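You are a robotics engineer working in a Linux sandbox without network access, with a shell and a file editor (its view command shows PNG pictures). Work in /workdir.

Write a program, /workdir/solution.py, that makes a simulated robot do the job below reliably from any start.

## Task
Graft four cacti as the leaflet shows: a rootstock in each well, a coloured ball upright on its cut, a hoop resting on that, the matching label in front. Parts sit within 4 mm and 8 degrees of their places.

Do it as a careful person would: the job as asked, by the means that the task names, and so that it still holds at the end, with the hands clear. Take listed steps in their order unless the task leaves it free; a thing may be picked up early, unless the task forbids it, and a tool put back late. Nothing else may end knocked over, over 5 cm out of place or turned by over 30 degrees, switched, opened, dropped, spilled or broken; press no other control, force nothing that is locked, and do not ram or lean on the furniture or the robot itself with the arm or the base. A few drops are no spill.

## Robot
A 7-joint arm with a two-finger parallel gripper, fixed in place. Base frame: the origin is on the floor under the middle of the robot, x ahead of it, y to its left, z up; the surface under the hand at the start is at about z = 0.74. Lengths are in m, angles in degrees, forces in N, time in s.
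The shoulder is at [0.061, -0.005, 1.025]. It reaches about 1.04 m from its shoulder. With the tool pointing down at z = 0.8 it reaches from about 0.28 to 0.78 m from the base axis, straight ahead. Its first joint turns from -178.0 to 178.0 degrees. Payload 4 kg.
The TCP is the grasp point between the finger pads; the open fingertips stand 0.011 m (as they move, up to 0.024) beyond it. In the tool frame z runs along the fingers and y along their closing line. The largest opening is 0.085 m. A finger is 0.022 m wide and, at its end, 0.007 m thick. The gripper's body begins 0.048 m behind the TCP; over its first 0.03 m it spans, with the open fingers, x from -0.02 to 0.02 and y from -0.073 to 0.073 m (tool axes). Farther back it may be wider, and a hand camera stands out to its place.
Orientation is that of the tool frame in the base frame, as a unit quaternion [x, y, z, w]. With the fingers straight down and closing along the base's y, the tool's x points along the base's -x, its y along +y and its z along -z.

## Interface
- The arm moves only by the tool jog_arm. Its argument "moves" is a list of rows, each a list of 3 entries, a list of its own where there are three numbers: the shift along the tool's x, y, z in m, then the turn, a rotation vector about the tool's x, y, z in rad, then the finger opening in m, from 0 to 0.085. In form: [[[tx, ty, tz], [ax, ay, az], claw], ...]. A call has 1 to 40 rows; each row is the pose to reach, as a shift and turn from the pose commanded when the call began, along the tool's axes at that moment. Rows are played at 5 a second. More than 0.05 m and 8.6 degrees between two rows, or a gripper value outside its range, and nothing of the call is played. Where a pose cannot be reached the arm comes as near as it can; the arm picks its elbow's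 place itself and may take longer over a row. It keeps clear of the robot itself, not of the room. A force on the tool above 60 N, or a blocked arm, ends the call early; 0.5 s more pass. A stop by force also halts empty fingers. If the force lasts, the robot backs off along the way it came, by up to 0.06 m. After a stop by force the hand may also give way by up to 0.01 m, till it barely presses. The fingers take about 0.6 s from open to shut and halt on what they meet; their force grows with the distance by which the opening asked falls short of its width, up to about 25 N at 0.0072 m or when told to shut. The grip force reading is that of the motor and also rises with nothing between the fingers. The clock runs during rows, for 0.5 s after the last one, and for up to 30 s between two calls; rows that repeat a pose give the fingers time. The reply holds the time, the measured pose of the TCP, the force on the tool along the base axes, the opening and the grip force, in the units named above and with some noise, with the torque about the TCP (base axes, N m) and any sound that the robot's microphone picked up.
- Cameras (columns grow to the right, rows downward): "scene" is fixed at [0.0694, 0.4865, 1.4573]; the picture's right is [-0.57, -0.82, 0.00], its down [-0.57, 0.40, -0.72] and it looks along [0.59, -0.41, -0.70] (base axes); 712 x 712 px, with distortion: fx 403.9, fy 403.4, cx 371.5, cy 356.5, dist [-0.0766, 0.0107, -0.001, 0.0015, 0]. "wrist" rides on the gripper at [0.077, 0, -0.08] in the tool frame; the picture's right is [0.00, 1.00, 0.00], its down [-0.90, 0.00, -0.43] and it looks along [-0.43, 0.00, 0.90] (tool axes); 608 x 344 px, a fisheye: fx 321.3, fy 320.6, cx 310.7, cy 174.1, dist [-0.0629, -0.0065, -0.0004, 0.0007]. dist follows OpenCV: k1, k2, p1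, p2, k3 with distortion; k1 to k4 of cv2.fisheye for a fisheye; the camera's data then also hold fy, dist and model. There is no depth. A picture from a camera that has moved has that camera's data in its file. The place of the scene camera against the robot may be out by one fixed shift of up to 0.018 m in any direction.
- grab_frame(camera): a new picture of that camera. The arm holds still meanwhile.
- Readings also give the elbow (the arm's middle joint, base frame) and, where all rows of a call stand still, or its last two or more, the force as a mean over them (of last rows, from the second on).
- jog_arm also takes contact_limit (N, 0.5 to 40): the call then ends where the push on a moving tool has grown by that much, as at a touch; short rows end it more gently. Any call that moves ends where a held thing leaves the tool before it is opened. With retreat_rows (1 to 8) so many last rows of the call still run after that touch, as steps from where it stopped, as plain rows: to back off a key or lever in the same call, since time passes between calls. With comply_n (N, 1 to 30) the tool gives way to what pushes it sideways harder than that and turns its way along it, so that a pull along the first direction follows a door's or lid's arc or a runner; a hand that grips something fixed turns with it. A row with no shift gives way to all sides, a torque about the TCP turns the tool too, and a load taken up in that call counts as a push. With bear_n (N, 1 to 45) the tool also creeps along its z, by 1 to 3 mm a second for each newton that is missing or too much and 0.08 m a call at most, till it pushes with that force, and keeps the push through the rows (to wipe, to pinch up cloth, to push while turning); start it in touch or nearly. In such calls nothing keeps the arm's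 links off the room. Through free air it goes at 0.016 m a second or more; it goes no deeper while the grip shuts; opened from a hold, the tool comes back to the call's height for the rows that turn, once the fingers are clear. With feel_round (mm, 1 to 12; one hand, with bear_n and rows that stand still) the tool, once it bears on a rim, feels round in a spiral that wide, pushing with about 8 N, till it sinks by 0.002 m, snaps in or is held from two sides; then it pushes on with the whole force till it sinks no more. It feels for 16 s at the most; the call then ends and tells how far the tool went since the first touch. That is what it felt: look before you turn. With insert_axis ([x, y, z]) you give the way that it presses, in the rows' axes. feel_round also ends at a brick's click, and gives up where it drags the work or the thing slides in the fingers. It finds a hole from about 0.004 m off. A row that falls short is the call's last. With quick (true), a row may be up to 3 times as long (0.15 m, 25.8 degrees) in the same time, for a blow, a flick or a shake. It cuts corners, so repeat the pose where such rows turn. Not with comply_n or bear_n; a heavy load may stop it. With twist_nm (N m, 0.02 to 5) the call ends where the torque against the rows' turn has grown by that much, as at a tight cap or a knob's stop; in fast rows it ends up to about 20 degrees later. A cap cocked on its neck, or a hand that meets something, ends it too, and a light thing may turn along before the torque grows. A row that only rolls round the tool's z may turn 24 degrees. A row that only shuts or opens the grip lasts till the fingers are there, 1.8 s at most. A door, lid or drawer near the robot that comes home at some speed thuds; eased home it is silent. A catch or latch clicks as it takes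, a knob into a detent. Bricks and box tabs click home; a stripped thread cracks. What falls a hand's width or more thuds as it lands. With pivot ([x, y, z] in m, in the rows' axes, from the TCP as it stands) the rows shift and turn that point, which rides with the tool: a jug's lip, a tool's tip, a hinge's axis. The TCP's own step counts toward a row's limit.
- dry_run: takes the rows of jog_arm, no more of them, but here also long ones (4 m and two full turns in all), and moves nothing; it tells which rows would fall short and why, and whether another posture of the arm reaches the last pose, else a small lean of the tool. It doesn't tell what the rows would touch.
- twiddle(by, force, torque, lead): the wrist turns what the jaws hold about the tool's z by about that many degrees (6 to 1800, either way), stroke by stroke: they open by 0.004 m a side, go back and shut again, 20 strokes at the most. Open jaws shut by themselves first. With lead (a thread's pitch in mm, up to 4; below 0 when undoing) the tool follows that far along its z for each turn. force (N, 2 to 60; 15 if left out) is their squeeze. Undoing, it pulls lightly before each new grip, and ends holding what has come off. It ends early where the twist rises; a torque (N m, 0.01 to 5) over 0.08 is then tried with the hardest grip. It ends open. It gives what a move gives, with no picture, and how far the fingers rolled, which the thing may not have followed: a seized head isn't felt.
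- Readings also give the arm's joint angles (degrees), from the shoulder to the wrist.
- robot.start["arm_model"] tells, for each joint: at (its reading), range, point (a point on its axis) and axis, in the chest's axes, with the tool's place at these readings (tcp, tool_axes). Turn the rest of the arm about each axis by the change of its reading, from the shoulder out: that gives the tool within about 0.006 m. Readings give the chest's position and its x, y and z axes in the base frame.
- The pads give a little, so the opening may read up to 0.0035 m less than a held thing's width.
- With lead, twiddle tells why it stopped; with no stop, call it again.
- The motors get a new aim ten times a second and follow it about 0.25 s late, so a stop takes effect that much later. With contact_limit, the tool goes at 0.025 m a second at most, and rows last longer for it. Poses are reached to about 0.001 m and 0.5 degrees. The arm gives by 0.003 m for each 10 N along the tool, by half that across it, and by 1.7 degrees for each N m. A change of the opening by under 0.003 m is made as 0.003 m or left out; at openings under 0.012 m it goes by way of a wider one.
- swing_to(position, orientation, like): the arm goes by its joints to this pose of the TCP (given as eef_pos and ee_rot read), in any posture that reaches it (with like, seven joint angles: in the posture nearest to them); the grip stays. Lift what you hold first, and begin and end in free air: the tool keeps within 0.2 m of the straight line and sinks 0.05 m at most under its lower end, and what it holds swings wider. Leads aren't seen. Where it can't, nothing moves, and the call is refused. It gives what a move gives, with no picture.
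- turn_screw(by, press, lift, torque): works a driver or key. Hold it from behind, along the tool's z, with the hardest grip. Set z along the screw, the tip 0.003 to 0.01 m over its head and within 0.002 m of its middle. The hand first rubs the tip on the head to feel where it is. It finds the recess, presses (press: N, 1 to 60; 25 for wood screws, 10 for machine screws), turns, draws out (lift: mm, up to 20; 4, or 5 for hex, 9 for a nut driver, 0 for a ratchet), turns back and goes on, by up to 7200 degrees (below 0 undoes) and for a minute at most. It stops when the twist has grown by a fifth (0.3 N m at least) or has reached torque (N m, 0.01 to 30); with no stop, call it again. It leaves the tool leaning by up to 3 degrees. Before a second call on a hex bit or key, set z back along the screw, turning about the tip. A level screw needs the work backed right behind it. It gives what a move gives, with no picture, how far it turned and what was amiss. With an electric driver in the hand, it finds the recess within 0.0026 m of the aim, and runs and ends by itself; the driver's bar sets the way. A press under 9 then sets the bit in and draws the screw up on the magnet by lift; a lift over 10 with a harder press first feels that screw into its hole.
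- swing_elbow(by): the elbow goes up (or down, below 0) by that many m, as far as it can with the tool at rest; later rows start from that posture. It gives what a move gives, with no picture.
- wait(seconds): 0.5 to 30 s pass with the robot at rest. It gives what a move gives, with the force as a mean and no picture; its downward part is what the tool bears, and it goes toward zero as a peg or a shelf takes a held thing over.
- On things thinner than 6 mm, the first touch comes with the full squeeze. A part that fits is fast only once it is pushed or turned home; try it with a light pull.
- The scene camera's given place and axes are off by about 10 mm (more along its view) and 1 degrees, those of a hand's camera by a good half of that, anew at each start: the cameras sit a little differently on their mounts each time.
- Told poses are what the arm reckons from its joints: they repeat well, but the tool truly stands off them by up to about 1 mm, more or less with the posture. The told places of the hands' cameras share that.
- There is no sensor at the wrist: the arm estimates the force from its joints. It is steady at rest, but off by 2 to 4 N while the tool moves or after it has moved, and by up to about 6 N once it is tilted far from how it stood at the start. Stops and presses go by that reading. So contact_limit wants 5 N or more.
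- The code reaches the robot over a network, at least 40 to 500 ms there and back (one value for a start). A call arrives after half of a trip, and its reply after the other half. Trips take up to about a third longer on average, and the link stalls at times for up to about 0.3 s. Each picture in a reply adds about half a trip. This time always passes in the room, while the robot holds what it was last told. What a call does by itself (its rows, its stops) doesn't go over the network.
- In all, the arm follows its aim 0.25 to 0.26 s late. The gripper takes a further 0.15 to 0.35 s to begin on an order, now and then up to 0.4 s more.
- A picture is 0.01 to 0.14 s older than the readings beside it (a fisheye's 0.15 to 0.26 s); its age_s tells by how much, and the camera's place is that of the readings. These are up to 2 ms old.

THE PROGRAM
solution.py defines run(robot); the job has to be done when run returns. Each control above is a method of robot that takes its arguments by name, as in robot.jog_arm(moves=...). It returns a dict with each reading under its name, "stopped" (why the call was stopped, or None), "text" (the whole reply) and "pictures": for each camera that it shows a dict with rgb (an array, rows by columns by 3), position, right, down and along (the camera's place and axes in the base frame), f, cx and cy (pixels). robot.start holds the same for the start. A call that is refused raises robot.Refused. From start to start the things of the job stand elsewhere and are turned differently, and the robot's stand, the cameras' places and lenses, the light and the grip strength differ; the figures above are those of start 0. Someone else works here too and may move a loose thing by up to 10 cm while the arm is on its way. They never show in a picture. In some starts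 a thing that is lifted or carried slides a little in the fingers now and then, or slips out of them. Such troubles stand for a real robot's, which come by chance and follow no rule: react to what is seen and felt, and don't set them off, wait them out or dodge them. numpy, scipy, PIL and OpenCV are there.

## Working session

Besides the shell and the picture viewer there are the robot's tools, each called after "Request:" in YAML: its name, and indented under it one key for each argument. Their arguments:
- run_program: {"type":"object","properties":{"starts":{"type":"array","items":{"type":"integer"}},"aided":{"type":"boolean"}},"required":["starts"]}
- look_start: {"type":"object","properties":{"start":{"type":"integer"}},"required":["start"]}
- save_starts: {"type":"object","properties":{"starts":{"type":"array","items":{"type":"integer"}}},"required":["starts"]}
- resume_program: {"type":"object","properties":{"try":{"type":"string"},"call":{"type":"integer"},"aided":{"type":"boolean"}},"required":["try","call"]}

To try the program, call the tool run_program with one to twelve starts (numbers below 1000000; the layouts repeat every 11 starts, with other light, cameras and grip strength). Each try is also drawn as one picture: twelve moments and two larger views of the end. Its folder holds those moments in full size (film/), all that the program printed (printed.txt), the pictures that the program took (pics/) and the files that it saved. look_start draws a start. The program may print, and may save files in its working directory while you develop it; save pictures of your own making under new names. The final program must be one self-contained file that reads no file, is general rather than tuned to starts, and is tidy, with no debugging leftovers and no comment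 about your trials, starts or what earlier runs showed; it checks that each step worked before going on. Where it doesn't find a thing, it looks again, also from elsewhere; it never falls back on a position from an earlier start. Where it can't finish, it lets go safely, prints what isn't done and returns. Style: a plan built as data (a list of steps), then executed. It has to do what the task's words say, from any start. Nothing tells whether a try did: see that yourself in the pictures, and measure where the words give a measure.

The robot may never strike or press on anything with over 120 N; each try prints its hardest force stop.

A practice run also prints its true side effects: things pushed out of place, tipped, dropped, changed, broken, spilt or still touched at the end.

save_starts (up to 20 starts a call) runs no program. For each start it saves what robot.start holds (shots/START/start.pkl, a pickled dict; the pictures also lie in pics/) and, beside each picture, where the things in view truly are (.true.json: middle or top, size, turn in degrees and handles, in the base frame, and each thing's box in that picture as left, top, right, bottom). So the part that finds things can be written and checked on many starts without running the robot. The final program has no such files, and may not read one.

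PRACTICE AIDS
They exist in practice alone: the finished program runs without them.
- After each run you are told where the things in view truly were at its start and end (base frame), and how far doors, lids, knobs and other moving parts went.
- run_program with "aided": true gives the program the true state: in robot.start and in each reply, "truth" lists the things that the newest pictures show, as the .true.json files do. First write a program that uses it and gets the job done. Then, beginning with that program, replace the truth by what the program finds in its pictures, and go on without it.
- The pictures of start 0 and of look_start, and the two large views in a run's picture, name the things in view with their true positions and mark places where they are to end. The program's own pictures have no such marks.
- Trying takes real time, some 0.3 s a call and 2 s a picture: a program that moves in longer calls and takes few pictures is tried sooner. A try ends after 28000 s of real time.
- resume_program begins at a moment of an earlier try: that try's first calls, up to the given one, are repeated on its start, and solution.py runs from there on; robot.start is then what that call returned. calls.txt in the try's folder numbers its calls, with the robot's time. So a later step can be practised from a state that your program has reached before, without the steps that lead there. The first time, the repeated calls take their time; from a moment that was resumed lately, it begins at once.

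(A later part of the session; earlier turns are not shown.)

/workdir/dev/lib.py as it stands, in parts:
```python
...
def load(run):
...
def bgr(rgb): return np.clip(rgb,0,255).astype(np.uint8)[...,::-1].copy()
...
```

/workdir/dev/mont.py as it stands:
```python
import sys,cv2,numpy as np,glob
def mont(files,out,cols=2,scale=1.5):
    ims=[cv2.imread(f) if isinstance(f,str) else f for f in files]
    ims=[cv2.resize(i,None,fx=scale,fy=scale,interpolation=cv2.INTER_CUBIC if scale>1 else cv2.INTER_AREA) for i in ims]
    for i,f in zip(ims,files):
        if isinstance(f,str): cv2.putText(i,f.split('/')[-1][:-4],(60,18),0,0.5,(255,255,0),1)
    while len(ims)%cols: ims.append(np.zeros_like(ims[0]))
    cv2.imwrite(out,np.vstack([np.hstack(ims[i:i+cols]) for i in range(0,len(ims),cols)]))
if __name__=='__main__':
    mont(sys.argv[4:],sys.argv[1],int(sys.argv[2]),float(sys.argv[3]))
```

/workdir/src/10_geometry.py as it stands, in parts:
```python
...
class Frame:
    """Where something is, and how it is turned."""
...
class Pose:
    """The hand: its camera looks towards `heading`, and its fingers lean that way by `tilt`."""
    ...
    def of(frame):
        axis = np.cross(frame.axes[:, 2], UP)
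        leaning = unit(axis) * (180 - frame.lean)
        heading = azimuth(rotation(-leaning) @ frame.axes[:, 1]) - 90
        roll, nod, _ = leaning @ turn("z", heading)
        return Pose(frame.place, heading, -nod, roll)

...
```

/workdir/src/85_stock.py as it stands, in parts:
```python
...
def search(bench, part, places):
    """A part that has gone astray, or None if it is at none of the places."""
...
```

Request:
run_program:
  starts: [166,167,168,169,170,171,172,173]
  aided: true

```text
start 166: the program ran to its end; ended at 1924 s after 866 calls; force stops 0; side effects: none; picture: runs/043_start166/film.png
truly, at the start (base frame, m): potted rootstock middle [0.683, -0.02, 0.785], turned 15.0 degrees; red cactus ball middle [0.474, 0.1, 0.753], turned -82.0 degrees; grafting hoop middle [0.577, -0.455, 0.812], turned -1.0 degrees; red plant label middle [0.486, -0.501, 0.782], turned -91.0 degrees; potted rootstock middle [0.582, 0.05, 0.785], turned -82.0 degrees; yellow cactus ball middle [0.414, -0.012, 0.753], turned -102.0 degrees; grafting hoop middle [0.576, -0.504, 0.812], turned -1.0 degrees; yellow plant label middle [0.484, -0.601, 0.782], turned -91.0 degrees; potted rootstock middle [0.772, 0.04, 0.785], turned -104.0 degrees; pink cactus ball middle [0.56, 0.2, 0.753], turned 105.0 degrees; grafting hoop middle [0.575, -0.554, 0.812], turned -1.0 degrees; pink plant label middle [0.487, -0.451, 0.782], turned -91.0 degrees; potted rootstock middle [0.69, 0.11, 0.785], turned -77.0 degrees; orange cactus ball middle [0.587, 0.127, 0.753], turned -53.0 degrees; grafting hoop middle [0.574, -0.604, 0.812], turned -1.0 degrees; orange plant label middle [0.485, -0.551, 0.782], turned -91.0 degrees
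truly, at the end (base frame, m): potted rootstock middle [0.576, -0.312, 0.795], turned 29.0 degrees; red cactus ball middle [0.581, -0.072, 0.853], turned -100.0 degrees; grafting hoop middle [0.581, -0.072, 0.818], turned -1.0 degrees; red plant label middle [0.515, -0.071, 0.788], turned -91.0 degrees; potted rootstock middle [0.579, -0.152, 0.795], turned -116.0 degrees; yellow cactus ball middle [0.578, -0.153, 0.853], turned -119.0 degrees; grafting hoop middle [0.579, -0.153, 0.818], turned -2.0 degrees; yellow plant label middle [0.513, -0.151, 0.788], turned -91.0 degrees; potted rootstock middle [0.581, -0.072, 0.795], turned -121.0 degrees; pink cactus ball middle [0.576, -0.233, 0.853], turned 58.0 degrees; grafting hoop middle [0.577, -0.232, 0.818], turned -1.0 degrees; pink plant label middle [0.512, -0.232, 0.788], turned -91.0 degrees; potted rootstock middle [0.576, -0.233, 0.795], turned 121.0 degrees; orange cactus ball middle [0.575, -0.313, 0.853], turned -92.0 degrees; grafting hoop middle [0.576, -0.312, 0.818], turned -1.0 degrees; orange plant label middle [0.509, -0.311, 0.788], turned -91.0 degrees
Trouble with the rootstock at well 3: it slipped out of the fingers.
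Trouble with the rootstock at well 3: it is no longer there.
Trouble with the rootstock at well 3: it slipped out of the fingers.
Trouble with the rootstock at well 3: it slipped out of the fingers.
Trouble with the rootstock at well 3: something is in the fingers' way.
Trouble with the rootstock at well 3: it slipped out of the fingers.
Trouble with the rootstock at well 3: it slipped out of the fingers.
Trouble with the rootstock at well 3: it slipped out of the fingers.
Trouble with the red ball at well 1: it slipped out of the fingers.
Trouble with the orange ball at well 4: it slipped out of the fingers.
Trouble with the hoop at well 2: it slipped out of the fingers.
Trouble with the hoop at well 2: it slipped out of the fingers.
Trouble with the yellow label at well 2: it slipped out of the fingers.
All four cacti are grafted.

start 167: the program ran to its end; ended at 1876 s after 860 calls; force stops 0; side effects: none; picture: runs/043_start167/film.png
truly, at the start (base frame, m): potted rootstock middle [0.632, -0.327, 0.785], turned 116.0 degrees; red cactus ball middle [0.574, -0.196, 0.753], turned 39.0 degrees; grafting hoop middle [0.198, -0.622, 0.812], turned -54.0 degrees; red plant label middle [0.107, -0.577, 0.782], turned -144.0 degrees; potted rootstock middle [0.705, -0.297, 0.785], turned -130.0 degrees; yellow cactus ball middle [0.392, -0.263, 0.753], turned -132.0 degrees; grafting hoop middle [0.158, -0.652, 0.812], turned -54.0 degrees; yellow plant label middle [0.025, -0.636, 0.782], turned -144.0 degrees; potted rootstock middle [0.718, -0.447, 0.785], turned -142.0 degrees; pink cactus ball middle [0.664, -0.202, 0.753], turned -143.0 degrees; grafting hoop middle [0.117, -0.681, 0.812], turned -54.0 degrees; pink plant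 label middle [0.147, -0.548, 0.782], turned -144.0 degrees; potted rootstock middle [0.773, -0.361, 0.785], turned 113.0 degrees; orange cactus ball middle [0.523, -0.262, 0.753], turned -146.0 degrees; grafting hoop middle [0.076, -0.71, 0.812], turned -54.0 degrees; orange plant label middle [0.066, -0.606, 0.782], turned -144.0 degrees
truly, at the end (base frame, m): potted rootstock middle [0.311, -0.536, 0.795], turned 77.0 degrees; red cactus ball middle [0.505, -0.395, 0.853], turned -55.0 degrees; grafting hoop middle [0.505, -0.396, 0.818], turned -54.0 degrees; red plant label middle [0.467, -0.342, 0.788], turned -145.0 degrees; potted rootstock middle [0.377, -0.488, 0.795], turned -168.0 degrees; yellow cactus ball middle [0.44, -0.443, 0.853], turned -141.0 degrees; grafting hoop middle [0.44, -0.442, 0.818], turned -54.0 degrees; yellow plant label middle [0.402, -0.389, 0.788], turned -144.0 degrees; potted rootstock middle [0.507, -0.396, 0.795], turned 70.0 degrees; pink cactus ball middle [0.376, -0.488, 0.853], turned 157.0 degrees; grafting hoop middle [0.375, -0.49, 0.818], turned 126.0 degrees; pink plant label middle [0.337, -0.435, 0.788], turned -145.0 degrees; potted rootstock middle [0.441, -0.442, 0.795], turned 58.0 degrees; orange cactus ball middle [0.311, -0.536, 0.853], turned -24.0 degrees; grafting hoop middle [0.311, -0.535, 0.818], turned -54.0 degrees; orange plant label middle [0.272, -0.482, 0.788], turned -144.0 degrees
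Trouble with the rootstock at well 3: it is no longer there.
Trouble with the red ball at well 1: it slipped out of the fingers.
Trouble with the pink ball at well 3: it slipped out of the fingers.
Trouble with the orange ball at well 4: it slipped out of the fingers.
Trouble with the orange ball at well 4: it does not come to rest on its seat.
While putting a part away: it slipped out of the fingers.
Trouble with the hoop at well 3: it slipped out of the fingers.
Trouble with the red label at well 1: it slipped out of the fingers.
All four cacti are grafted.

start 168: the program ran to its end; ended at 2964 s after 1236 calls; force stops 0; side effects: none; picture: runs/043_start168/film.png
truly, at the start (base frame, m): potted rootstock middle [0.659, 0.135, 0.785], turned 145.0 degrees; red cactus ball middle [0.509, 0.131, 0.753], turned -168.0 degrees; grafting hoop middle [0.539, -0.38, 0.812], turned -10.0 degrees; red plant label middle [0.442, -0.411, 0.782], turned -100.0 degrees; potted rootstock middle [0.656, 0.247, 0.785], turned -100.0 degrees; yellow cactus ball middle [0.585, 0.113, 0.753], turned -108.0 degrees; grafting hoop middle [0.53, -0.429, 0.812], turned -10.0 degrees; yellow plant label middle [0.424, -0.51, 0.782], turned -100.0 degrees; potted rootstock middle [0.788, 0.091, 0.785], turned -134.0 degrees; pink cactus ball middle [0.594, 0.328, 0.753], turned 55.0 degrees; grafting hoop middle [0.521, -0.479, 0.812], turned -10.0 degrees; pink plant label middle [0.451, -0.362, 0.782], turned -100.0 degrees; potted rootstock middle [0.85, 0.169, 0.785], turned -97.0 degrees; orange cactus ball middle [0.443, 0.119, 0.753], turned -70.0 degrees; grafting hoop middle [0.512, -0.528, 0.812], turned -10.0 degrees; orange plant label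 middle [0.433, -0.461, 0.782], turned -100.0 degrees
truly, at the end (base frame, m): potted rootstock middle [0.558, -0.241, 0.795], turned 85.0 degrees; red cactus ball middle [0.601, -0.004, 0.853], turned 170.0 degrees; grafting hoop middle [0.602, -0.004, 0.818], turned -10.0 degrees; red plant label middle [0.536, 0.008, 0.788], turned -100.0 degrees; potted rootstock middle [0.573, -0.16, 0.795], turned -140.0 degrees; yellow cactus ball middle [0.587, -0.083, 0.853], turned -163.0 degrees; grafting hoop middle [0.587, -0.082, 0.818], turned -10.0 degrees; yellow plant label middle [0.522, -0.071, 0.788], turned -100.0 degrees; potted rootstock middle [0.601, -0.003, 0.795], turned 127.0 degrees; pink cactus ball middle [0.573, -0.161, 0.853], turned -10.0 degrees; grafting hoop middle [0.573, -0.161, 0.818], turned -10.0 degrees; pink plant label middle [0.508, -0.15, 0.788], turned -100.0 degrees; potted rootstock middle [0.588, -0.082, 0.795], turned -167.0 degrees; orange cactus ball middle [0.559, -0.24, 0.853], turned 65.0 degrees; grafting hoop middle [0.559, -0.24, 0.818], turned -10.0 degrees; orange plant label middle [0.495, -0.228, 0.788], turned -100.0 degrees
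Trouble with the rootstock at well 4: it is no longer there.
Trouble with the rootstock at well 3: it slipped out of the fingers.
Trouble with the red ball at well 1: it slipped out of the fingers.
Trouble with the pink ball at well 3: it slipped out of the fingers.
Trouble with the orange ball at well 4: it slipped out of the fingers.
Trouble with the hoop at well 3: it slipped out of the fingers.
Trouble with the orange ball at well 4: it slipped out of the fingers.
Trouble with the red label at well 1: it slipped out of the fingers.
All four cacti are grafted.

start 169: the program ran to its end; ended at 2796 s after 1141 calls; force stops 0; side effects: none; picture: runs/043_start169/film.png
truly, at the start (base frame, m): potted rootstock middle [0.602, 0.267, 0.785], turned -17.0 degrees; red cactus ball middle [0.488, 0.351, 0.753], turned -81.0 degrees; grafting hoop middle [0.645, -0.247, 0.812], turned 7.0 degrees; red plant label middle [0.562, -0.306, 0.782], turned -83.0 degrees; potted rootstock middle [0.559, 0.405, 0.785], turned -79.0 degrees; yellow cactus ball middle [0.497, 0.241, 0.753], turned -69.0 degrees; grafting hoop middle [0.652, -0.296, 0.812], turned 7.0 degrees; yellow plant label middle [0.575, -0.405, 0.782], turned -83.0 degrees; potted rootstock middle [0.706, 0.209, 0.785], turned -94.0 degrees; pink cactus ball middle [0.424, 0.46, 0.753], turned -10.0 degrees; grafting hoop middle [0.658, -0.346, 0.812], turned 7.0 degrees; pink plant label middle [0.556, -0.256, 0.782], turned -83.0 degrees; potted rootstock middle [0.684, 0.314, 0.785], turned -99.0 degrees; orange cactus ball middle [0.406, 0.204, 0.753], turned -101.0 degrees; grafting hoop middle [0.664, -0.396, 0.812], turned 7.0 degrees; orange plant label middle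 [0.569, -0.356, 0.782], turned -83.0 degrees
truly, at the end (base frame, m): potted rootstock middle [0.612, -0.026, 0.795], turned -39.0 degrees; red cactus ball middle [0.592, 0.132, 0.853], turned -111.0 degrees; grafting hoop middle [0.622, -0.106, 0.818], turned 8.0 degrees; red plant label middle [0.526, 0.123, 0.788], turned 98.0 degrees; potted rootstock middle [0.592, 0.132, 0.795], turned -101.0 degrees; yellow cactus ball middle [0.602, 0.052, 0.853], turned -92.0 degrees; grafting hoop middle [0.602, 0.052, 0.818], turned 8.0 degrees; yellow plant label middle [0.537, 0.043, 0.788], turned -82.0 degrees; potted rootstock middle [0.623, -0.105, 0.795], turned -132.0 degrees; pink cactus ball middle [0.612, -0.027, 0.853], turned -62.0 degrees; grafting hoop middle [0.612, -0.026, 0.818], turned -173.0 degrees; pink plant label middle [0.546, -0.036, 0.788], turned -82.0 degrees; potted rootstock middle [0.603, 0.052, 0.795], turned -122.0 degrees; orange cactus ball middle [0.622, -0.106, 0.853], turned -157.0 degrees; grafting hoop middle [0.592, 0.132, 0.818], turned -172.0 degrees; orange plant label middle [0.558, -0.114, 0.788], turned -83.0 degrees
Trouble with the red ball at well 1: it slipped out of the fingers.
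Trouble with the orange ball at well 4: it is no longer there.
Trouble with the hoop at well 3: it slipped out of the fingers.
Trouble with the red label at well 1: it slipped out of the fingers.
Trouble with the yellow label at well 2: it slipped out of the fingers.
Trouble with the hoop at well 2: it slipped out of the fingers.
Trouble with the hoop at well 1: it slipped out of the fingers.
Trouble with the hoop at well 1: it slipped out of the fingers.
All four cacti are grafted.

start 170: the program ran to its end; ended at 1786 s after 751 calls; force stops 0; side effects: none; picture: runs/043_start170/film.png
truly, at the start (base frame, m): potted rootstock middle [0.613, 0.084, 0.785], turned -21.0 degrees; red cactus ball middle [0.419, 0.072, 0.753], turned -95.0 degrees; grafting hoop middle [0.577, -0.434, 0.812], turned 0.0 degrees; red plant label middle [0.487, -0.482, 0.782], turned -90.0 degrees; potted rootstock middle [0.591, 0.221, 0.785], turned -91.0 degrees; yellow cactus ball middle [0.386, -0.022, 0.753], turned 22.0 degrees; grafting hoop middle [0.577, -0.484, 0.812], turned 0.0 degrees; yellow plant label middle [0.487, -0.582, 0.782], turned -90.0 degrees; potted rootstock middle [0.69, 0.069, 0.785], turned -99.0 degrees; pink cactus ball middle [0.597, 0.297, 0.753], turned -86.0 degrees; grafting hoop middle [0.577, -0.534, 0.812], turned 0.0 degrees; pink plant label middle [0.487, -0.432, 0.782], turned -90.0 degrees; potted rootstock middle [0.712, 0.215, 0.785], turned -110.0 degrees; orange cactus ball middle [0.53, 0.158, 0.753], turned -102.0 degrees; grafting hoop middle [0.577, -0.584, 0.812], turned 0.0 degrees; orange plant label middle [0.487, -0.532, 0.782], turned -90.0 degrees
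truly, at the end (base frame, m): potted rootstock middle [0.572, -0.292, 0.795], turned -67.0 degrees; red cactus ball middle [0.572, -0.052, 0.853], turned -134.0 degrees; grafting hoop middle [0.572, -0.052, 0.818], turned 0.0 degrees; red plant label middle [0.506, -0.052, 0.788], turned -90.0 degrees; potted rootstock middle [0.571, -0.132, 0.795], turned 27.0 degrees; yellow cactus ball middle [0.572, -0.13, 0.853], turned 76.0 degrees; grafting hoop middle [0.572, -0.132, 0.818], turned 0.0 degrees; yellow plant label middle [0.506, -0.132, 0.788], turned -90.0 degrees; potted rootstock middle [0.572, -0.211, 0.795], turned -129.0 degrees; pink cactus ball middle [0.572, -0.213, 0.853], turned -135.0 degrees; grafting hoop middle [0.572, -0.212, 0.818], turned 0.0 degrees; pink plant label middle [0.505, -0.212, 0.788], turned -90.0 degrees; potted rootstock middle [0.572, -0.051, 0.795], turned -139.0 degrees; orange cactus ball middle [0.571, -0.291, 0.853], turned -147.0 degrees; grafting hoop middle [0.572, -0.292, 0.818], turned 0.0 degrees; orange plant label middle [0.507, -0.292, 0.788], turned -90.0 degrees
Trouble with the rootstock at well 2: it slipped out of the fingers.
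Trouble with the red ball at well 1: it slipped out of the fingers.
Trouble with the yellow ball at well 2: it slipped out of the fingers.
Trouble with the pink ball at well 3: it slipped out of the fingers.
Trouble with the hoop at well 1: it slipped out of the fingers.
Trouble with the hoop at well 1: it slipped out of the fingers.
Trouble with the hoop at well 1: it slipped out of the fingers.
All four cacti are grafted.

start 171: the program ran to its end; ended at 1946 s after 739 calls; force stops 0; side effects: none; picture: runs/043_start171/film.png
truly, at the start (base frame, m): potted rootstock middle [0.583, 0.108, 0.785], turned -93.0 degrees; red cactus ball middle [0.541, 0.221, 0.753], turned -78.0 degrees; grafting hoop middle [0.621, -0.405, 0.812], turned 4.0 degrees; red plant label middle [0.535, -0.459, 0.782], turned -86.0 degrees; potted rootstock middle [0.604, 0.194, 0.785], turned -166.0 degrees; yellow cactus ball middle [0.428, -0.015, 0.753], turned -88.0 degrees; grafting hoop middle [0.625, -0.455, 0.812], turned 4.0 degrees; yellow plant label middle [0.541, -0.559, 0.782], turned -86.0 degrees; potted rootstock middle [0.685, 0.055, 0.785], turned -70.0 degrees; pink cactus ball middle [0.439, 0.196, 0.753], turned -110.0 degrees; grafting hoop middle [0.628, -0.505, 0.812], turned 4.0 degrees; pink plant label middle [0.531, -0.409, 0.782], turned -86.0 degrees; potted rootstock middle [0.725, 0.249, 0.785], turned -61.0 degrees; orange cactus ball middle [0.455, 0.14, 0.753], turned -117.0 degrees; grafting hoop middle [0.631, -0.555, 0.812], turned 4.0 degrees; orange plant label middle [0.538, -0.509, 0.782], turned -86.0 degrees
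truly, at the end (base frame, m): potted rootstock middle [0.601, -0.182, 0.795], turned -113.0 degrees; red cactus ball middle [0.59, -0.024, 0.853], turned -104.0 degrees; grafting hoop middle [0.591, -0.024, 0.818], turned 4.0 degrees; red plant label middle [0.525, -0.028, 0.788], turned -86.0 degrees; potted rootstock middle [0.595, -0.103, 0.795], turned 165.0 degrees; yellow cactus ball middle [0.596, -0.104, 0.853], turned -99.0 degrees; grafting hoop middle [0.596, -0.104, 0.818], turned 4.0 degrees; yellow plant label middle [0.53, -0.108, 0.788], turned -85.0 degrees; potted rootstock middle [0.606, -0.263, 0.795], turned -97.0 degrees; pink cactus ball middle [0.602, -0.184, 0.853], turned -154.0 degrees; grafting hoop middle [0.601, -0.183, 0.818], turned -176.0 degrees; pink plant label middle [0.535, -0.188, 0.788], turned -86.0 degrees; potted rootstock middle [0.591, -0.023, 0.795], turned -88.0 degrees; orange cactus ball middle [0.606, -0.263, 0.853], turned -131.0 degrees; grafting hoop middle [0.607, -0.263, 0.818], turned 4.0 degrees; orange plant label middle [0.541, -0.268, 0.788], turned -86.0 degrees
Trouble with the rootstock at well 3: it is no longer there.
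Trouble with the hoop at well 3: it slipped out of the fingers.
Trouble with the hoop at well 4: it slipped out of the fingers.
Trouble with the hoop at well 4: it slipped out of the fingers.
Trouble with the red label at well 1: it slipped out of the fingers.
All four cacti are grafted.

start 172: the program ran to its end; ended at 1950 s after 892 calls; force stops 0; side effects: none; picture: runs/043_start172/film.png
truly, at the start (base frame, m): potted rootstock middle [0.624, 0.231, 0.785], turned -112.0 degrees; red cactus ball middle [0.514, 0.337, 0.753], turned -78.0 degrees; grafting hoop middle [0.654, -0.265, 0.812], turned 4.0 degrees; red plant label middle [0.568, -0.32, 0.782], turned -86.0 degrees; potted rootstock middle [0.627, 0.379, 0.785], turned -38.0 degrees; yellow cactus ball middle [0.429, 0.139, 0.753], turned -104.0 degrees; grafting hoop middle [0.658, -0.315, 0.812], turned 4.0 degrees; yellow plant label middle [0.575, -0.42, 0.782], turned -86.0 degrees; potted rootstock middle [0.752, 0.274, 0.785], turned -69.0 degrees; pink cactus ball middle [0.467, 0.445, 0.753], turned -123.0 degrees; grafting hoop middle [0.661, -0.365, 0.812], turned 4.0 degrees; pink plant label middle [0.564, -0.27, 0.782], turned -86.0 degrees; potted rootstock middle [0.754, 0.378, 0.785], turned -106.0 degrees; orange cactus ball middle [0.423, 0.24, 0.753], turned -123.0 degrees; grafting hoop middle [0.665, -0.415, 0.812], turned 4.0 degrees; orange plant label middle [0.571, -0.37, 0.782], turned -86.0 degrees
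truly, at the end (base frame, m): potted rootstock middle [0.638, -0.123, 0.795], turned -138.0 degrees; red cactus ball middle [0.62, 0.116, 0.853], turned -104.0 degrees; grafting hoop middle [0.62, 0.114, 0.818], turned -176.0 degrees; red plant label middle [0.554, 0.11, 0.788], turned -86.0 degrees; potted rootstock middle [0.626, 0.035, 0.795], turned -50.0 degrees; yellow cactus ball middle [0.626, 0.034, 0.853], turned -115.0 degrees; grafting hoop middle [0.626, 0.035, 0.818], turned 4.0 degrees; yellow plant label middle [0.56, 0.03, 0.788], turned -86.0 degrees; potted rootstock middle [0.633, -0.046, 0.795], turned -17.0 degrees; pink cactus ball middle [0.633, -0.044, 0.853], turned -146.0 degrees; grafting hoop middle [0.632, -0.045, 0.818], turned 4.0 degrees; pink plant label middle [0.567, -0.049, 0.788], turned 94.0 degrees; potted rootstock middle [0.62, 0.115, 0.795], turned -146.0 degrees; orange cactus ball middle [0.638, -0.125, 0.853], turned -163.0 degrees; grafting hoop middle [0.638, -0.125, 0.818], turned 4.0 degrees; orange plant label middle [0.573, -0.129, 0.788], turned -86.0 degrees
Trouble with the rootstock at well 3: it slipped out of the fingers.
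Trouble with the rootstock at well 3: it is no longer there.
Trouble with the rootstock at well 3: it slipped out of the fingers.
Trouble with the rootstock at well 2: it slipped out of the fingers.
Trouble with the pink ball at well 3: it slipped out of the fingers.
Trouble with the hoop at well 1: it slipped out of the fingers.
Trouble with the pink label at well 3: it slipped out of the fingers.
Trouble with the pink label at well 3: it slipped out of the fingers.
Trouble with the orange label at well 4: it slipped out of the fingers.
Trouble with the orange label at well 4: it slipped out of the fingers.
All four cacti are grafted.

start 173: the program ran to its end; ended at 2070 s after 773 calls; force stops 0; side effects: none; picture: runs/043_start173/film.png
truly, at the start (base frame, m): potted rootstock middle [0.621, 0.067, 0.785], turned -117.0 degrees; red cactus ball middle [0.484, 0.23, 0.753], turned -127.0 degrees; grafting hoop middle [0.533, -0.427, 0.812], turned -9.0 degrees; red plant label middle [0.437, -0.46, 0.782], turned -99.0 degrees; potted rootstock middle [0.651, 0.166, 0.785], turned -90.0 degrees; yellow cactus ball middle [0.444, 0.078, 0.753], turned 107.0 degrees; grafting hoop middle [0.525, -0.476, 0.812], turned -9.0 degrees; yellow plant label middle [0.421, -0.559, 0.782], turned -99.0 degrees; potted rootstock middle [0.703, -0.006, 0.785], turned -95.0 degrees; pink cactus ball middle [0.579, 0.256, 0.753], turned -122.0 degrees; grafting hoop middle [0.517, -0.525, 0.812], turned -9.0 degrees; pink plant label middle [0.445, -0.411, 0.782], turned -99.0 degrees; potted rootstock middle [0.741, 0.176, 0.785], turned 143.0 degrees; orange cactus ball middle [0.543, 0.1, 0.753], turned -96.0 degrees; grafting hoop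 middle [0.509, -0.575, 0.812], turned -9.0 degrees; orange plant label middle [0.429, -0.509, 0.782], turned -99.0 degrees
truly, at the end (base frame, m): potted rootstock middle [0.563, -0.206, 0.795], turned -156.0 degrees; red cactus ball middle [0.589, -0.049, 0.853], turned -166.0 degrees; grafting hoop middle [0.589, -0.049, 0.818], turned -9.0 degrees; red plant label middle [0.523, -0.038, 0.788], turned -99.0 degrees; potted rootstock middle [0.574, -0.127, 0.795], turned -121.0 degrees; yellow cactus ball middle [0.576, -0.128, 0.853], turned 83.0 degrees; grafting hoop middle [0.576, -0.128, 0.818], turned -9.0 degrees; yellow plant label middle [0.51, -0.117, 0.788], turned -99.0 degrees; potted rootstock middle [0.55, -0.284, 0.795], turned -89.0 degrees; pink cactus ball middle [0.563, -0.206, 0.853], turned -173.0 degrees; grafting hoop middle [0.563, -0.207, 0.818], turned -9.0 degrees; pink plant label middle [0.498, -0.197, 0.788], turned -99.0 degrees; potted rootstock middle [0.588, -0.048, 0.795], turned 134.0 degrees; orange cactus ball middle [0.55, -0.285, 0.853], turned -135.0 degrees; grafting hoop middle [0.551, -0.286, 0.818], turned -9.0 degrees; orange plant label middle [0.485, -0.276, 0.788], turned -99.0 degrees
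Trouble with the pink ball at well 3: it slipped out of the fingers.
Trouble with the hoop at well 1: it slipped out of the fingers.
Trouble with the hoop at well 1: it slipped out of the fingers.
Trouble with the hoop at well 2: it slipped out of the fingers.
Trouble with the red label at well 1: it slipped out of the fingers.
Trouble with the red label at well 1: it slipped out of the fingers.
All four cacti are grafted.
```

```bash
cd /workdir; python3 dev/judge.py 043; grep -c "cramped" runs/043*/out.txt; grep -h "miss \|no way\|nudge" runs/043*/out.txt | cut -c1-150; grep -n -B12 -A3 "does not come to rest" runs/043_start167/out.txt | cut -c1-200 | head -40
```

```text
043_start166 | OK  | root 1.9mm 0° | actus 1.0mm 0° | hoop 1.9mm 0° | plant 2.1mm 1°
043_start167 | OK  | root 2.2mm 0° | actus 1.5mm 0° | hoop 1.4mm 0° | plant 0.8mm 0°
043_start168 | OK  | root 2.1mm 0° | actus 1.0mm 0° | hoop 1.0mm 0° | plant 1.0mm 1°
043_start169 | OK  | root 2.8mm 0° | actus 2.2mm 0° | hoop 2.2mm 1° | plant 2.4mm 2°
043_start170 | OK  | root 1.0mm 0° | actus 1.7mm 0° | hoop 0.9mm 0° | plant 1.1mm 2°
043_start171 | OK  | root 1.9mm 0° | actus 2.5mm 0° | hoop 2.2mm 1° | plant 2.0mm 0°
043_start172 | OK  | root 2.0mm 0° | actus 1.6mm 0° | hoop 1.4mm 1° | plant 0.7mm 1°
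043_start173 | OK  | root 1.1mm 0° | actus 1.9mm 0° | hoop 1.9mm 0° | plant 1.3mm 0°
runs/043_start166/out.txt:0
runs/043_start167/out.txt:0
runs/043_start168/out.txt:0
runs/043_start169/out.txt:0
runs/043_start170/out.txt:0
runs/043_start171/out.txt:0
runs/043_start172/out.txt:0
runs/043_start173/out.txt:0
  no way red label F(0.3690 -0.2704 0.7410 y151.7 l90.0) 68
  no way red label F(0.3690 -0.2704 0.7410 y151.7 l90.0) 68
  no way red label F(0.5536 0.0797 0.7770 y-118.3 l90.0) 0
  no way red label F(0.5536 0.0797 0.7770 y-118.3 l90.0) 0
  no way hoop F(0.4139 0.0520 0.7510 y-176.5 l90.0) 650
  no way hoop F(0.4139 0.0520 0.7510 y-176.5 l90.0) 650
  no way hoop F(0.4139 0.0520 0.7510 y-176.5 l90.0) 651
  no way hoop F(0.4377 0.0552 0.7510 y-176.5 l90.0) 640
  no way hoop F(0.4285 0.0711 0.7510 y-176.5 l90.0) 642
  no way hoop F(0.3949 0.0666 0.7510 y-176.5 l90.0) 657
  no way hoop F(0.3901 0.0488 0.7510 y-176.5 l90.0) 658
  no way hoop F(0.3994 0.0329 0.7510 y-176.5 l90.0) 657
  no way hoop F(0.4171 0.0282 0.7510 y-176.5 l90.0) 650
  no way hoop F(0.4330 0.0374 0.7510 y-176.5 l90.0) 642
  nudge hoop F(0.4139 0.0520 0.7510 y-176.5 l90.0) P(0.3642 -0.0171 0.7674 h97.6 t0.0) [0.045 0.006 0.   ]
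306-== the orange ball at well 4
307-  relocate orange ball F(0.2903 -0.3735 0.7510 y-6.9 l0.0) P(0.2903 -0.3735 0.7657 h350.0 t0.0) 0.03 berths P(0.3099 -0.5352 0.8657 h32.4 t-0.0) (3,)
308-  [pic 357]
309-   fit orange ball 1 F(0.2899 -0.3736 0.7510 y-6.9 l0.0) 0.95 moved [-0.439 -0.088  0.   ] TRUE-est [ 0.1 -0.4  0. ] yaw 174.0 tilt 0
310-   shows 0.9667
311-  width 0.0299 10.1 [0.3, -2.4, 1.5]
312-  [pic 361]
313-   fit orange ball 1 F(0.2897 -0.3730 0.7510 y-6.9 l0.0) 0.65 moved [-0.198  0.562  0.   ] TRUE-est [0.3 0.  0. ] yaw 174.0 tilt 0
314-  carry lift 0.013 P(0.2899 -0.3736 0.7787 h-10.0 t0.0) P(0.3099 -0.5352 0.8787 h32.4 t-0.0)
315-  [pic 364]
316-  board [-0.18  -0.271  0.   ] TRUE-est [  2.5   1.8 -10.8] yaw -137.0 tilt 14
317-  met True [-0.125 -0.457 12.8  ]
318:  TROUBLE it does not come to rest on its seat 
319-  carry lift 0.013 P(0.3099 -0.5358 0.8910 h32.4 t0.0) P(0.2974 -0.3106 0.8910 h32.4 t-0.0)
320-  !! DROP orange ball 1 F(0.3099 -0.5358 0.8910 y-147.6 l179.9)
321-  [pic 373]
```

```bash
cd /workdir && cat dev/judge.py; python3 dev/story.py 043_start169 | cut -c1-230 | tail -24
```

```text
import sys,glob,pickle,re,numpy as np
for d in sorted(sum([glob.glob('/workdir/runs/'+a+('' if 'start' in a else '_*')) for a in sys.argv[1:]],[])):
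    T=[]
    with open(d+'/log.pkl','rb') as f:
        try:
            while True:
                n,kw,r=pickle.load(f)
                if r.get('truth'): T.append(r['truth'])
        except EOFError: pass
    m=re.search(r'calib .* F\((\S+) (\S+) \S+ y(\S+)',open(d+'/out.txt').read()); x,y,a=map(float,m.groups()); c,s=np.cos(np.radians(a)),np.sin(np.radians(a))
    things=[t for tt in T[-3:] for t in tt]; out=[]; ok=True
    for name,px,z in (('root',0,.795),('%s cactus',0,.853),('hoop',0,.818),('%s plant',-.066,.788)):
        es=[];ts=[]
        for w,col in enumerate(('red','yellow','pink','orange')):
            py=.12-.08*w; g=np.array([x+c*px-s*py,y+s*px+c*py,z]); nm=name%col if '%' in name else name
            t=min([t for t in things if nm in t['name']] or [dict(centre=[0,0,0],tilt=0)],key=lambda t:np.linalg.norm(t['centre']-g)); es.append(np.linalg.norm(t['centre']-g)*1000); ts.append(t['tilt'])
        out.append('%s %.1fmm %d°'%(name[-5:],max(es),max(ts))); ok&=max(es)<4 and max(ts)<8
    print(d.split('/')[-1],'OK ' if ok else 'BAD',*out,sep=' | ')
438 == hoop at well 3; > hoop F(4 -309 134 0° 0°) P(-23 -309 141 0° 10°) 0.016 berths P(-26 -40 147 0° 10°) (2,)
459 == hoop at well 4; > hoop F(4 -409 134 0° 0°) P(-23 -409 141 0° 10°) 0.016 berths P(-26 -120 147 0° 10°) (3,); miss
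491 == red label at well 1; > red label F(-86 -309 62 0° 0°) P(-86 -290 77 -90° 19°) 0.002 berths P(-66 140 83 -90° 19°) (0,); DROP red label 31 F(-66 140 127 90° 161°); missing red label []; ex red label F(-43 73 37 -126° 90°) e1
530 == yellow label at well 2; no way red label F(-43 73 37 -126° 90°) 0; > red label F(-43 73 37 -126° 90°) P(-70 99 63 136° 15°) 0.012 lying P(-183 183 27 -67° 15°) (); > hoop F(-1 40 140 0° 0°) P(-30 40 147 0° 16°) 0.016 store 
560 == hoop at well 2; no way red label F(-43 73 37 -126° 90°) 0; > red label F(-43 73 37 -126° 90°) P(-70 99 63 136° 15°) 0.012 lying P(-183 183 27 -67° 15°) (); > hoop F(0 120 140 0° 0°) P(-30 120 147 0° 19°) 0.016 store P(-26 -
598 == hoop at well 1; > red label F(-43 73 37 -126° 90°) P(-66 95 63 136° -15°) 0.012 lying P(-185 188 27 -67° -15°) (); missing red label []; ex red label F(-197 219 1 -144° 90°) e1 tilt 90
641 == hoop at well 1; > hoop F(-167 -198 11 173° 90°) P(-161 -150 19 83° 40°) 0.08 store P(4 -301 85 90° -50°) (1,); untilted; miss
671 == hoop at well 1; > hoop F(-317 -17 11 10° 90°) P(-327 46 19 100° 40°) 0.08 lying P(-190 -2 19 -94° 40°) (); LEFT; missing hoop []; ex hoop F(-165 29 11 -86° 90°) e1 tilt 90
707 == hoop at well 1; > hoop F(-165 29 11 -86° 90°) P(-228 25 19 4° -40°) 0.08 lying P(-190 -2 19 86° -40°) (); missing hoop []; ex hoop F(-185 64 11 176° 90°) e0 tilt 90
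742 == hoop at well 1; no way hoop F(-185 64 11 176° 90°) 650; > hoop F(-185 64 11 176° 90°) P(-188 15 19 -94° 40°) 0.08 store P(4 -251 85 90° -50°) (0,); > hoop F(-1 -119 141 0° 0°) P(-30 -119 147 0° 16°) 0.016 store P(-25 -259 1
764 == hoop at well 1; no way hoop F(-185 64 11 176° 90°) 650; no way hoop F(-185 64 11 176° 90°) 651; no way hoop F(-161 64 11 176° 90°) 640; no way hoop F(-168 81 11 176° 90°) 642; no way hoop F(-202 81 11 176° 90°) 657; no way 
792 == hoop at well 1; > hoop F(-177 74 11 30° 90°) P(-154 32 17 120° -15°) 0.08 lying P(-189 14 17 86° -15°) (); missing hoop []; ex hoop F(-185 63 12 -4° 87°) e2 tilt 90
828 == hoop at well 1; > hoop F(-185 63 12 -4° 87°) P(-225 41 27 -94° 45°) 0.004 store P(41 -391 110 94° -42°) (3,); untilted; miss
858 == hoop at well 1; > red label F(-197 219 1 -144° 90°) P(-201 230 22 112° -55°) 0.034 store P(-108 -309 74 0° 35°) (1,); untilted
880 == hoop at well 1; > hoop F(4 -259 134 0° 0°) P(-23 -259 141 0° 10°) 0.016 berths P(-27 120 147 0° 10°) (0,); LEFT; missing hoop []; ex hoop F(-254 182 11 67° 90°) e1 tilt 90
917 == hoop at well 1; > hoop F(-254 182 11 67° 90°) P(-194 157 16 157° -5°) 0.08 lying P(-189 198 16 113° -5°) (); missing hoop []; ex hoop F(-215 257 11 24° 90°) e1 tilt 90
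956 == hoop at well 1; > hoop F(-215 257 11 24° 90°) P(-233 204 28 -66° 40°) 0.004 store P(42 -242 93 90° -50°) (0,)
979 == hoop at well 1; > hoop F(4 -259 134 0° 0°) P(-23 -259 141 0° 10°) 0.016 berths P(-27 120 147 0° 10°) (0,)
1001 == hoop at well 2; > hoop F(4 -309 134 0° 0°) P(-23 -309 141 0° 10°) 0.016 berths P(-27 40 147 0° 10°) (1,)
1023 == hoop at well 4; > hoop F(4 -409 134 0° 0°) P(-23 -409 141 0° 10°) 0.016 berths P(-26 -120 147 0° 10°) (3,)
1045 == red label at well 1; > red label F(-86 -309 62 0° 0°) P(-86 -289 77 -90° 19°) 0.002 berths P(-66 140 83 -90° 19°) (0,)
1069 == yellow label at well 2; > yellow label F(-86 -409 62 0° 0°) P(-86 -389 77 -90° 19°) 0.002 berths P(-66 60 83 -90° 19°) (1,)
1093 == pink label at well 3; > pink label F(-86 -260 62 0° 0°) P(-86 -240 77 -90° 19°) 0.002 berths P(-66 -20 83 -90° 19°) (2,)
1117 == orange label at well 4; > orange label F(-86 -359 62 0° 0°) P(-86 -339 77 -90° 19°) 0.002 berths P(-66 -100 83 -90° 19°) (3,)
```

```bash
cd /workdir && cat > /tmp/rel.py <<'E'
import sys,glob,pickle,re,numpy as np
R=[];A=[];PO=[];H=[]
for d in sorted(glob.glob('/workdir/runs/0[234]*/log.pkl')):
    d=d[:-8]
    if 'All four' not in open(d+'/printed.txt').read(): continue
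    T=[]
    with open(d+'/log.pkl','rb') as f:
        try:
            while True:
                n,kw,r=pickle.load(f)
                if r.get('truth'): T.append(r['truth'])
        except EOFError: pass
    m=re.search(r'calib .* F\((\S+) (\S+) \S+ y(\S+)',open(d+'/out.txt').read())
    if not m or not T: continue
    x,y,a=map(float,m.groups()); c,s=np.cos(np.radians(a)),np.sin(np.radians(a))
    things=[t for tt in T[-3:] for t in tt]
    for w,col in enumerate(('red','yellow','pink','orange')):
        py=.12-.08*w; g=np.array([x-s*py,y+c*py])
        f=lambda nm:np.array(min([t for t in things if nm in t['name']],key=lambda t:np.linalg.norm(t['centre'][:2]-g))['centre'][:2])
        try: p,b,h=f('root'),f(col+' cactus'),f('hoop')
        except ValueError: continue
        M=np.array([[c,-s],[s,c]])*1000
        R.append((b-p)@M);A.append((b-g)@M);PO.append((p-g)@M);H.append((h-b)@M)
for n,v in (('ball-pot',R),('ball',A),('pot',PO),('hoop-ball',H)):
    v=np.array(v); r=np.linalg.norm(v,axis=1); print(n,len(v),v.mean(0).round(2),v.std(0).round(2),np.sort(r)[-6:].round(1))
E
python3 /tmp/rel.py
```

```text
ball-pot 244 [-0.16 -0.72] [0.81 0.9 ] [2.2 2.8 3.2 3.2 4.2 5. ]
ball 244 [ 0.09 -0.4 ] [0.75 0.77] [2.4 2.5 2.5 2.7 2.9 4.3]
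pot 244 [0.25 0.32] [0.77 0.81] [2.2 2.5 2.5 2.7 2.8 2.8]
hoop-ball 244 [ 0.22 -0.04] [0.71 0.76] [2.2 2.2 2.2 3.  3.2 3.6]
```

```bash
cd /workdir && sed -i 's/^        R.append/        if np.linalg.norm(b-p)>.0026 or np.linalg.norm(b-g)>.0026: print(d[14:],col,((b-g)@M).round(1),((p-g)@M).round(1))\n        R.append/' /tmp/rel.py && python3 /tmp/rel.py; sed -i 's/0\[234\]\*/0[34]*/' /tmp/rel.py;  python3 /tmp/rel.py | tail -4; grep -h -A1 "^  board.*" runs/04[13]*/out.txt runs/039*/out.txt | grep -v "F(" | grep "board" | head -40 | cut -c1-100
```

```text
022_start108 orange [-1.2  2.6] [ 2.4 -0.8]
023_start103 orange [-1.5 -0.7] [0.8 1. ]
023_start111 red [ 3.3 -2.8] [0.2 0.1]
032_start3017 pink [ 1.5 -1.9] [-0.   0.9]
038_start3014 orange [0.6 0.5] [ 0.3 -2.7]
039_start154 yellow [-2.3 -1.3] [-1.6 -0.1]
ball-pot 244 [-0.16 -0.72] [0.81 0.9 ] [2.2 2.8 3.2 3.2 4.2 5. ]
ball 244 [ 0.09 -0.4 ] [0.75 0.77] [2.4 2.5 2.5 2.7 2.9 4.3]
pot 244 [0.25 0.32] [0.77 0.81] [2.2 2.5 2.5 2.7 2.8 2.8]
hoop-ball 244 [ 0.22 -0.04] [0.71 0.76] [2.2 2.2 2.2 3.  3.2 3.6]
ball-pot 80 [-0.11 -0.68] [0.71 1.02] [2.2 2.2 2.2 2.2 3.2 3.2]
ball 80 [-0.01 -0.69] [0.73 0.81] [2.2 2.2 2.4 2.4 2.5 2.7]
pot 80 [ 0.1  -0.01] [0.81 0.87] [2.1 2.1 2.2 2.2 2.7 2.8]
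hoop-ball 80 [0.24 0.14] [0.73 0.78] [2.  2.  2.  2.2 2.2 3. ]
  board [-0.522 -0.211  0.   ] TRUE-est [-0.1  0.6  1. ] yaw -106.0 tilt 0
  board [-0.404 -0.21   0.   ] TRUE-est [-0.1 -1.1  0.2] yaw -104.0 tilt 0
  board [-0.147 -0.056  0.   ] TRUE-est [-0.5 -1.6  0.7] yaw -115.0 tilt 0
  board [ 0.114 -0.063  0.   ] TRUE-est [-0.5 -1.7 -0.6] yaw -178.0 tilt 0
  board [ 0.139 -0.057  0.   ] TRUE-est [-0.8 -0.7  0.3] yaw -160.0 tilt 0
  board [ 0.673 -0.264  0.   ] TRUE-est [0.4 0.2 0.4] yaw 29.0 tilt 0
  board [-0.025 -0.037  0.   ] TRUE-est [0.3 0.9 0.4] yaw -116.0 tilt 0
  board [-0.512  0.013  0.   ] TRUE-est [0.2 0.6 0.3] yaw -120.0 tilt 0
  board [-0.289 -0.23   0.   ] TRUE-est [ 0.4 -0.1  0.2] yaw -119.0 tilt 0
  board [ 0.14  -0.018  0.   ] TRUE-est [-0.2 -1.   0.1] yaw 58.0 tilt 0
  board [0.283 0.259 0.   ] TRUE-est [-0.3  0.2 -0. ] yaw -91.0 tilt 0
  board [-0.19  -0.336  0.   ] TRUE-est [1.5 0.4 0. ] yaw 77.0 tilt 0
  board [ 0.32  -0.097  0.   ] TRUE-est [ 0.6 -0.1  0.4] yaw -169.0 tilt 1
  board [ 0.004 -0.058  0.   ] TRUE-est [ 0.8  0.5 -0.2] yaw 58.0 tilt 0
  board [0. 0. 0.] TRUE-est [ 0.4  0.1 -0. ] yaw 70.0 tilt 0
  board [0.192 0.072 0.   ] TRUE-est [-0.3 -0.5  0.5] yaw -55.0 tilt 0
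  board [-0.021  0.071  0.   ] TRUE-est [ 0.5 -0.6  0.1] yaw -142.0 tilt 0
  board [-0.166  0.091  0.   ] TRUE-est [ 0.1  0.1 -0.1] yaw 156.0 tilt 0
  board [-0.18  -0.271  0.   ] TRUE-est [  2.5   1.8 -10.8] yaw -137.0 tilt 14
  board [ 0.203 -0.255  0.   ] TRUE-est [-0.1 -0.2 -0.2] yaw -24.0 tilt 0
  board [-0.955  0.364  0.   ] TRUE-est [-0.1  2.   0.3] yaw 83.0 tilt 0
  board [-0.392 -0.139  0.   ] TRUE-est [ 0.2  1.6 -0.4] yaw -140.0 tilt 0
  board [ 0.508 -0.555  0.   ] TRUE-est [-0.3  1.3  0.2] yaw -167.0 tilt 0
  board [0.937 0.147 0.   ] TRUE-est [-1.1  1.3 -0.2] yaw 128.0 tilt 0
  board [0.81 0.11 0.  ] TRUE-est [-0.3 -0.6 -0.3] yaw 170.0 tilt 0
  board [ 0.335 -0.099  0.   ] TRUE-est [-1.   0.5 -0.4] yaw -163.0 tilt 0
  board [-0.236  0.302  0.   ] TRUE-est [-1.   0.9 -0.3] yaw -10.0 tilt 1
  board [-0.954  0.282  0.   ] TRUE-est [ 0.3  0.7 -0.6] yaw -100.0 tilt 1
  board [-1.388  0.106  0.   ] TRUE-est [-0.7  0.4  0. ] yaw 65.0 tilt 0
  board [-0.361 -0.021  0.   ] TRUE-est [ 1.1  0.  -0.3] yaw -131.0 tilt 0
  board [-0.068  0.207  0.   ] TRUE-est [ 1.1  0.  -0.4] yaw -39.0 tilt 0
  board [ 0.623 -0.454  0.   ] TRUE-est [0.9 0.  0.4] yaw -121.0 tilt 0
  board [ 0.766 -0.655  0.   ] TRUE-est [ 0.4  1.  -0.2] yaw -101.0 tilt 0
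  board [ 1.012 -0.684  0.   ] TRUE-est [ 1.4 -0.1 -0.2] yaw -111.0 tilt 0
  board [ 0.305 -0.371  0.   ] TRUE-est [ 1.1 -1.1  0.8] yaw -91.0 tilt 0
  board [-0.009 -0.358  0.   ] TRUE-est [ 0.4 -0.5 -0.1] yaw -62.0 tilt 0
  board [-0.38  -0.114  0.   ] TRUE-est [ 1.2 -0.7  0.8] yaw -157.0 tilt 0
  board [-0.216 -0.008  0.   ] TRUE-est [ 0.4 -0.4  0.3] yaw -66.0 tilt 0
  board [-0.161  0.101  0.   ] TRUE-est [0.  0.6 0.5] yaw -129.0 tilt 0
  board [ 0.04  -0.058  0.   ] TRUE-est [-0.1 -0.1 -0.1] yaw 30.0 tilt 0
```

```bash
cd /workdir && cat > /tmp/bias.py <<'E'
import glob,re,numpy as np
def vec(s): return np.array(re.search(r'TRUE-est \[([^\]]*)\]',s).group(1).split(),float)
for key in ('ball','rootstock'):
  R=[]
  for f in sorted(glob.glob('/workdir/runs/0[234]*/out.txt')):
    if int(f.split('/')[3][:3])<24: continue
    L=open(f).read().split('\n'); r=[]
    for i,l in enumerate(L):
        if 'relocate' in l and key in l and ' berths P' in l:
            h0,h1=map(float,re.findall(r' h(\S+) t',l)); seg=L[i+1:i+14]
            fits=[s for s in seg if s.startswith('   fit') and key+' 1 F' in s and 'TRUE' in s]; b=[s for s in seg if s.startswith('  board') and 'TRUE' in s]
            if len(fits)==2 and b:
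                def t(v,h): c,s=np.cos(np.radians(h)),np.sin(np.radians(h)); return [v[0]*c+v[1]*s,-v[0]*s+v[1]*c]
                if abs(vec(b[0])[2])<2: r.append(t(vec(fits[0]),h0)+t(vec(fits[1]),h0)+t(vec(b[0]),h1))
    R+=r
  R=np.array(R); print(key,len(R),R.mean(0).round(2),R.std(0).round(2)); print(np.corrcoef(R[:,::2].T).round(2))
E
python3 /tmp/bias.py
```

```text
ball 234 [-0.41 -0.02 -0.38 -0.2  -0.38  0.03] [0.59 0.54 0.62 0.57 0.68 0.43]
[[1.   0.67 0.57]
 [0.67 1.   0.71]
 [0.57 0.71 1.  ]]
rootstock 238 [ 0.48 -0.04  0.36  0.06  0.37  0.  ] [0.7  0.56 0.66 0.59 0.7  0.47]
[[1.   0.43 0.41]
 [0.43 1.   0.75]
 [0.41 0.75 1.  ]]
```

```bash
cd /workdir && grep -h -B7 -A14 "fingers' way" runs/043_start166/out.txt | grep -v "\[pic" | cut -c1-220; grep -c "fingers' way" runs/0[34]*/printed.txt | grep -v ":0"
```

```text
   fits [(F(0.7613 -0.0391 0.7643 y-33.2 l83.3), np.float64(0.6846652267818575), np.int64(317)), (F(0.7613 -0.0391 0.7643 y2.7 l83.3), np.float64(0.6825053995680346), np.int64(316)), (F(0.7613 -0.0391 0.7643 y138.9 l83.3
   fit rootstock 5 F(0.7612 -0.0391 0.7646 y-30.3 l82.6) 0.6885 moved [-0.036 -0.001  0.363] TRUE-est [-0.2  0.1 -0.6] yaw -26.0 tilt 84
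  examined rootstock [ 0.76  -0.017  0.77 ] F(0.7612 -0.0391 0.7646 y-30.3 l82.6) TRUE-est [-0.2  0.1 -0.6] yaw -26.0 tilt 84
== the rootstock at well 3
  relocate rootstock F(0.7612 -0.0391 0.7646 y-30.3 l82.6) P(0.7610 -0.0364 0.7760 h-127.8 t9.8) 0.05 store_berths P(0.3892 -0.1763 0.7885 h81.8 t-72.6) ()
   shows 1.0
  TROUBLE something is in the fingers' way 
   fit rootstock 2 F(0.5804 -0.0733 0.7953 y-1.6 l0.0) 0.7109 moved [-0.443 -0.707  0.282] TRUE-est [ 0.6  1.3 -0.3] yaw -121.0 tilt 0
   fit rootstock 2 F(0.5780 -0.1524 0.7947 y-1.6 l0.0) 0.6923 moved [-0.59   0.099 -0.323] TRUE-est [1.  0.4 0.3] yaw -116.0 tilt 0
   fit rootstock 2 F(0.5744 -0.3123 0.7942 y-1.6 l0.0) 0.6772 moved [ 0.08   0.136 -0.758] TRUE-est [1.6 0.3 0.8] yaw 29.0 tilt 0
  !! missing rootstock []
   fits [(F(0.7609 -0.0392 0.7636 y-34.1 l84.7), np.float64(0.7521739130434782), np.int64(346)), (F(0.7609 -0.0392 0.7636 y-14.6 l84.7), np.float64(0.7521739130434782), np.int64(346)), (F(0.7609 -0.0392 0.7636 y139.4 l84
runs/031_start3014/printed.txt:1
runs/040_start5007/printed.txt:1
runs/043_start166/printed.txt:1
```

```bash
cd /workdir && export OMP_NUM_THREADS=1; grep -h -B3 -A40 "fingers' way" runs/043_start166/out.txt | grep -E "pic|relocate|width" | cut -c1-200 | head -30 | tr '\n' ' '; cat > /tmp/a.py <<'E'
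exec(open('/workdir/dev/lib.py').read())
import re
t=open('/workdir/runs/043_start166/out.txt').read(); k=int(re.findall(r'pic (\d+)',t.split("fingers' way")[0])[-1])
L=load('043_start166')
for i in range(k-1,k+6):
    n,kw,r=L[i]; print(i,n,r.get('eef_pos'),r.get('wrist_force'),r.get('stopped'),r.get('opening'))
    if 'ee_rot' in r:
        p=Pose.of(Frame(np.array(r['eef_pos']),Rotation.from_quat(r['ee_rot']).as_matrix())); print(p,p.roll)
I=[i for i in range(k-14,k+1) if 'wrist' in L[i][2].get('pictures',{})][-4:]
ims=[bgr(L[i][2]['pictures']['wrist']['rgb']) for i in I]
cv2.imwrite('v/a.png',np.vstack([np.hstack(ims[:2]),np.hstack(ims[2:])]))
E
python3 /tmp/a.py
```

```text
  relocate rootstock F(0.7612 -0.0391 0.7646 y-30.3 l82.6) P(0.7610 -0.0364 0.7760 h-127.8 t9.8) 0.05 store_berths P(0.3892 -0.1763 0.7885 h81.8 t-72.6) ()   [pic 224]   [pic 232]   [pic 234]   [pic 236]   [pic 238]   [pic 241]   [pic 245]   [pic 247]   [pic 250]   [pic 253]   relocate rootstock F(0.7610 -0.0392 0.7637 y-31.9 l84.4) P(0.7607 -0.0365 0.7751 h-127.1 t9.8) 0.05 store_berths P(0.3775 -0.1923 0.7882 h205.9 t-74.4) ()   [pic 256]   width 0.0495 19.4 [-0.7, -2.2, 1.1]   [pic 266]   [pic 268]   [pic 270]   [pic 272]   [pic 275]   [pic 279]   [pic 282]   [pic 285]   [pic 288] 223 jog_arm [0.7611, -0.0363, 0.8605] [1.5, -0.5, 0.2] None 0.066
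P(0.7611 -0.0363 0.8605 h-127.5 t9.8) 8.892087663175703
224 grab_frame None None None None
225 jog_arm [0.761, -0.0365, 0.8609] [1.5, -0.4, 0.2] None 0.066
P(0.7610 -0.0365 0.8609 h-127.5 t9.7) 8.943098612120858
226 jog_arm [0.7619, -0.0367, 0.7855] [0.5, -0.3, -0.6] stopped in row 18: the force on the tool changed by as much as was asked; the commanded pose now lies on the row's line, as far along as the tool got 0.066
P(0.7619 -0.0367 0.7855 h-128.1 t9.6) 8.88353238555894
227 jog_arm [0.7618, -0.0366, 0.7857] [0.5, -0.4, -0.6] None 0.066
P(0.7618 -0.0366 0.7857 h-128.1 t9.6) 8.88353238555894
228 jog_arm [0.7608, -0.0266, 0.83] [0.3, -1.3, -1.2] None 0.066
P(0.7608 -0.0266 0.8300 h-128.1 t9.6) 8.88353238555894
229 jog_arm [0.7605, -0.0262, 0.8998] [0.6, 0.6, -0.6] None 0.066
P(0.7605 -0.0262 0.8998 h-128.1 t9.6) 8.88353238555894
```

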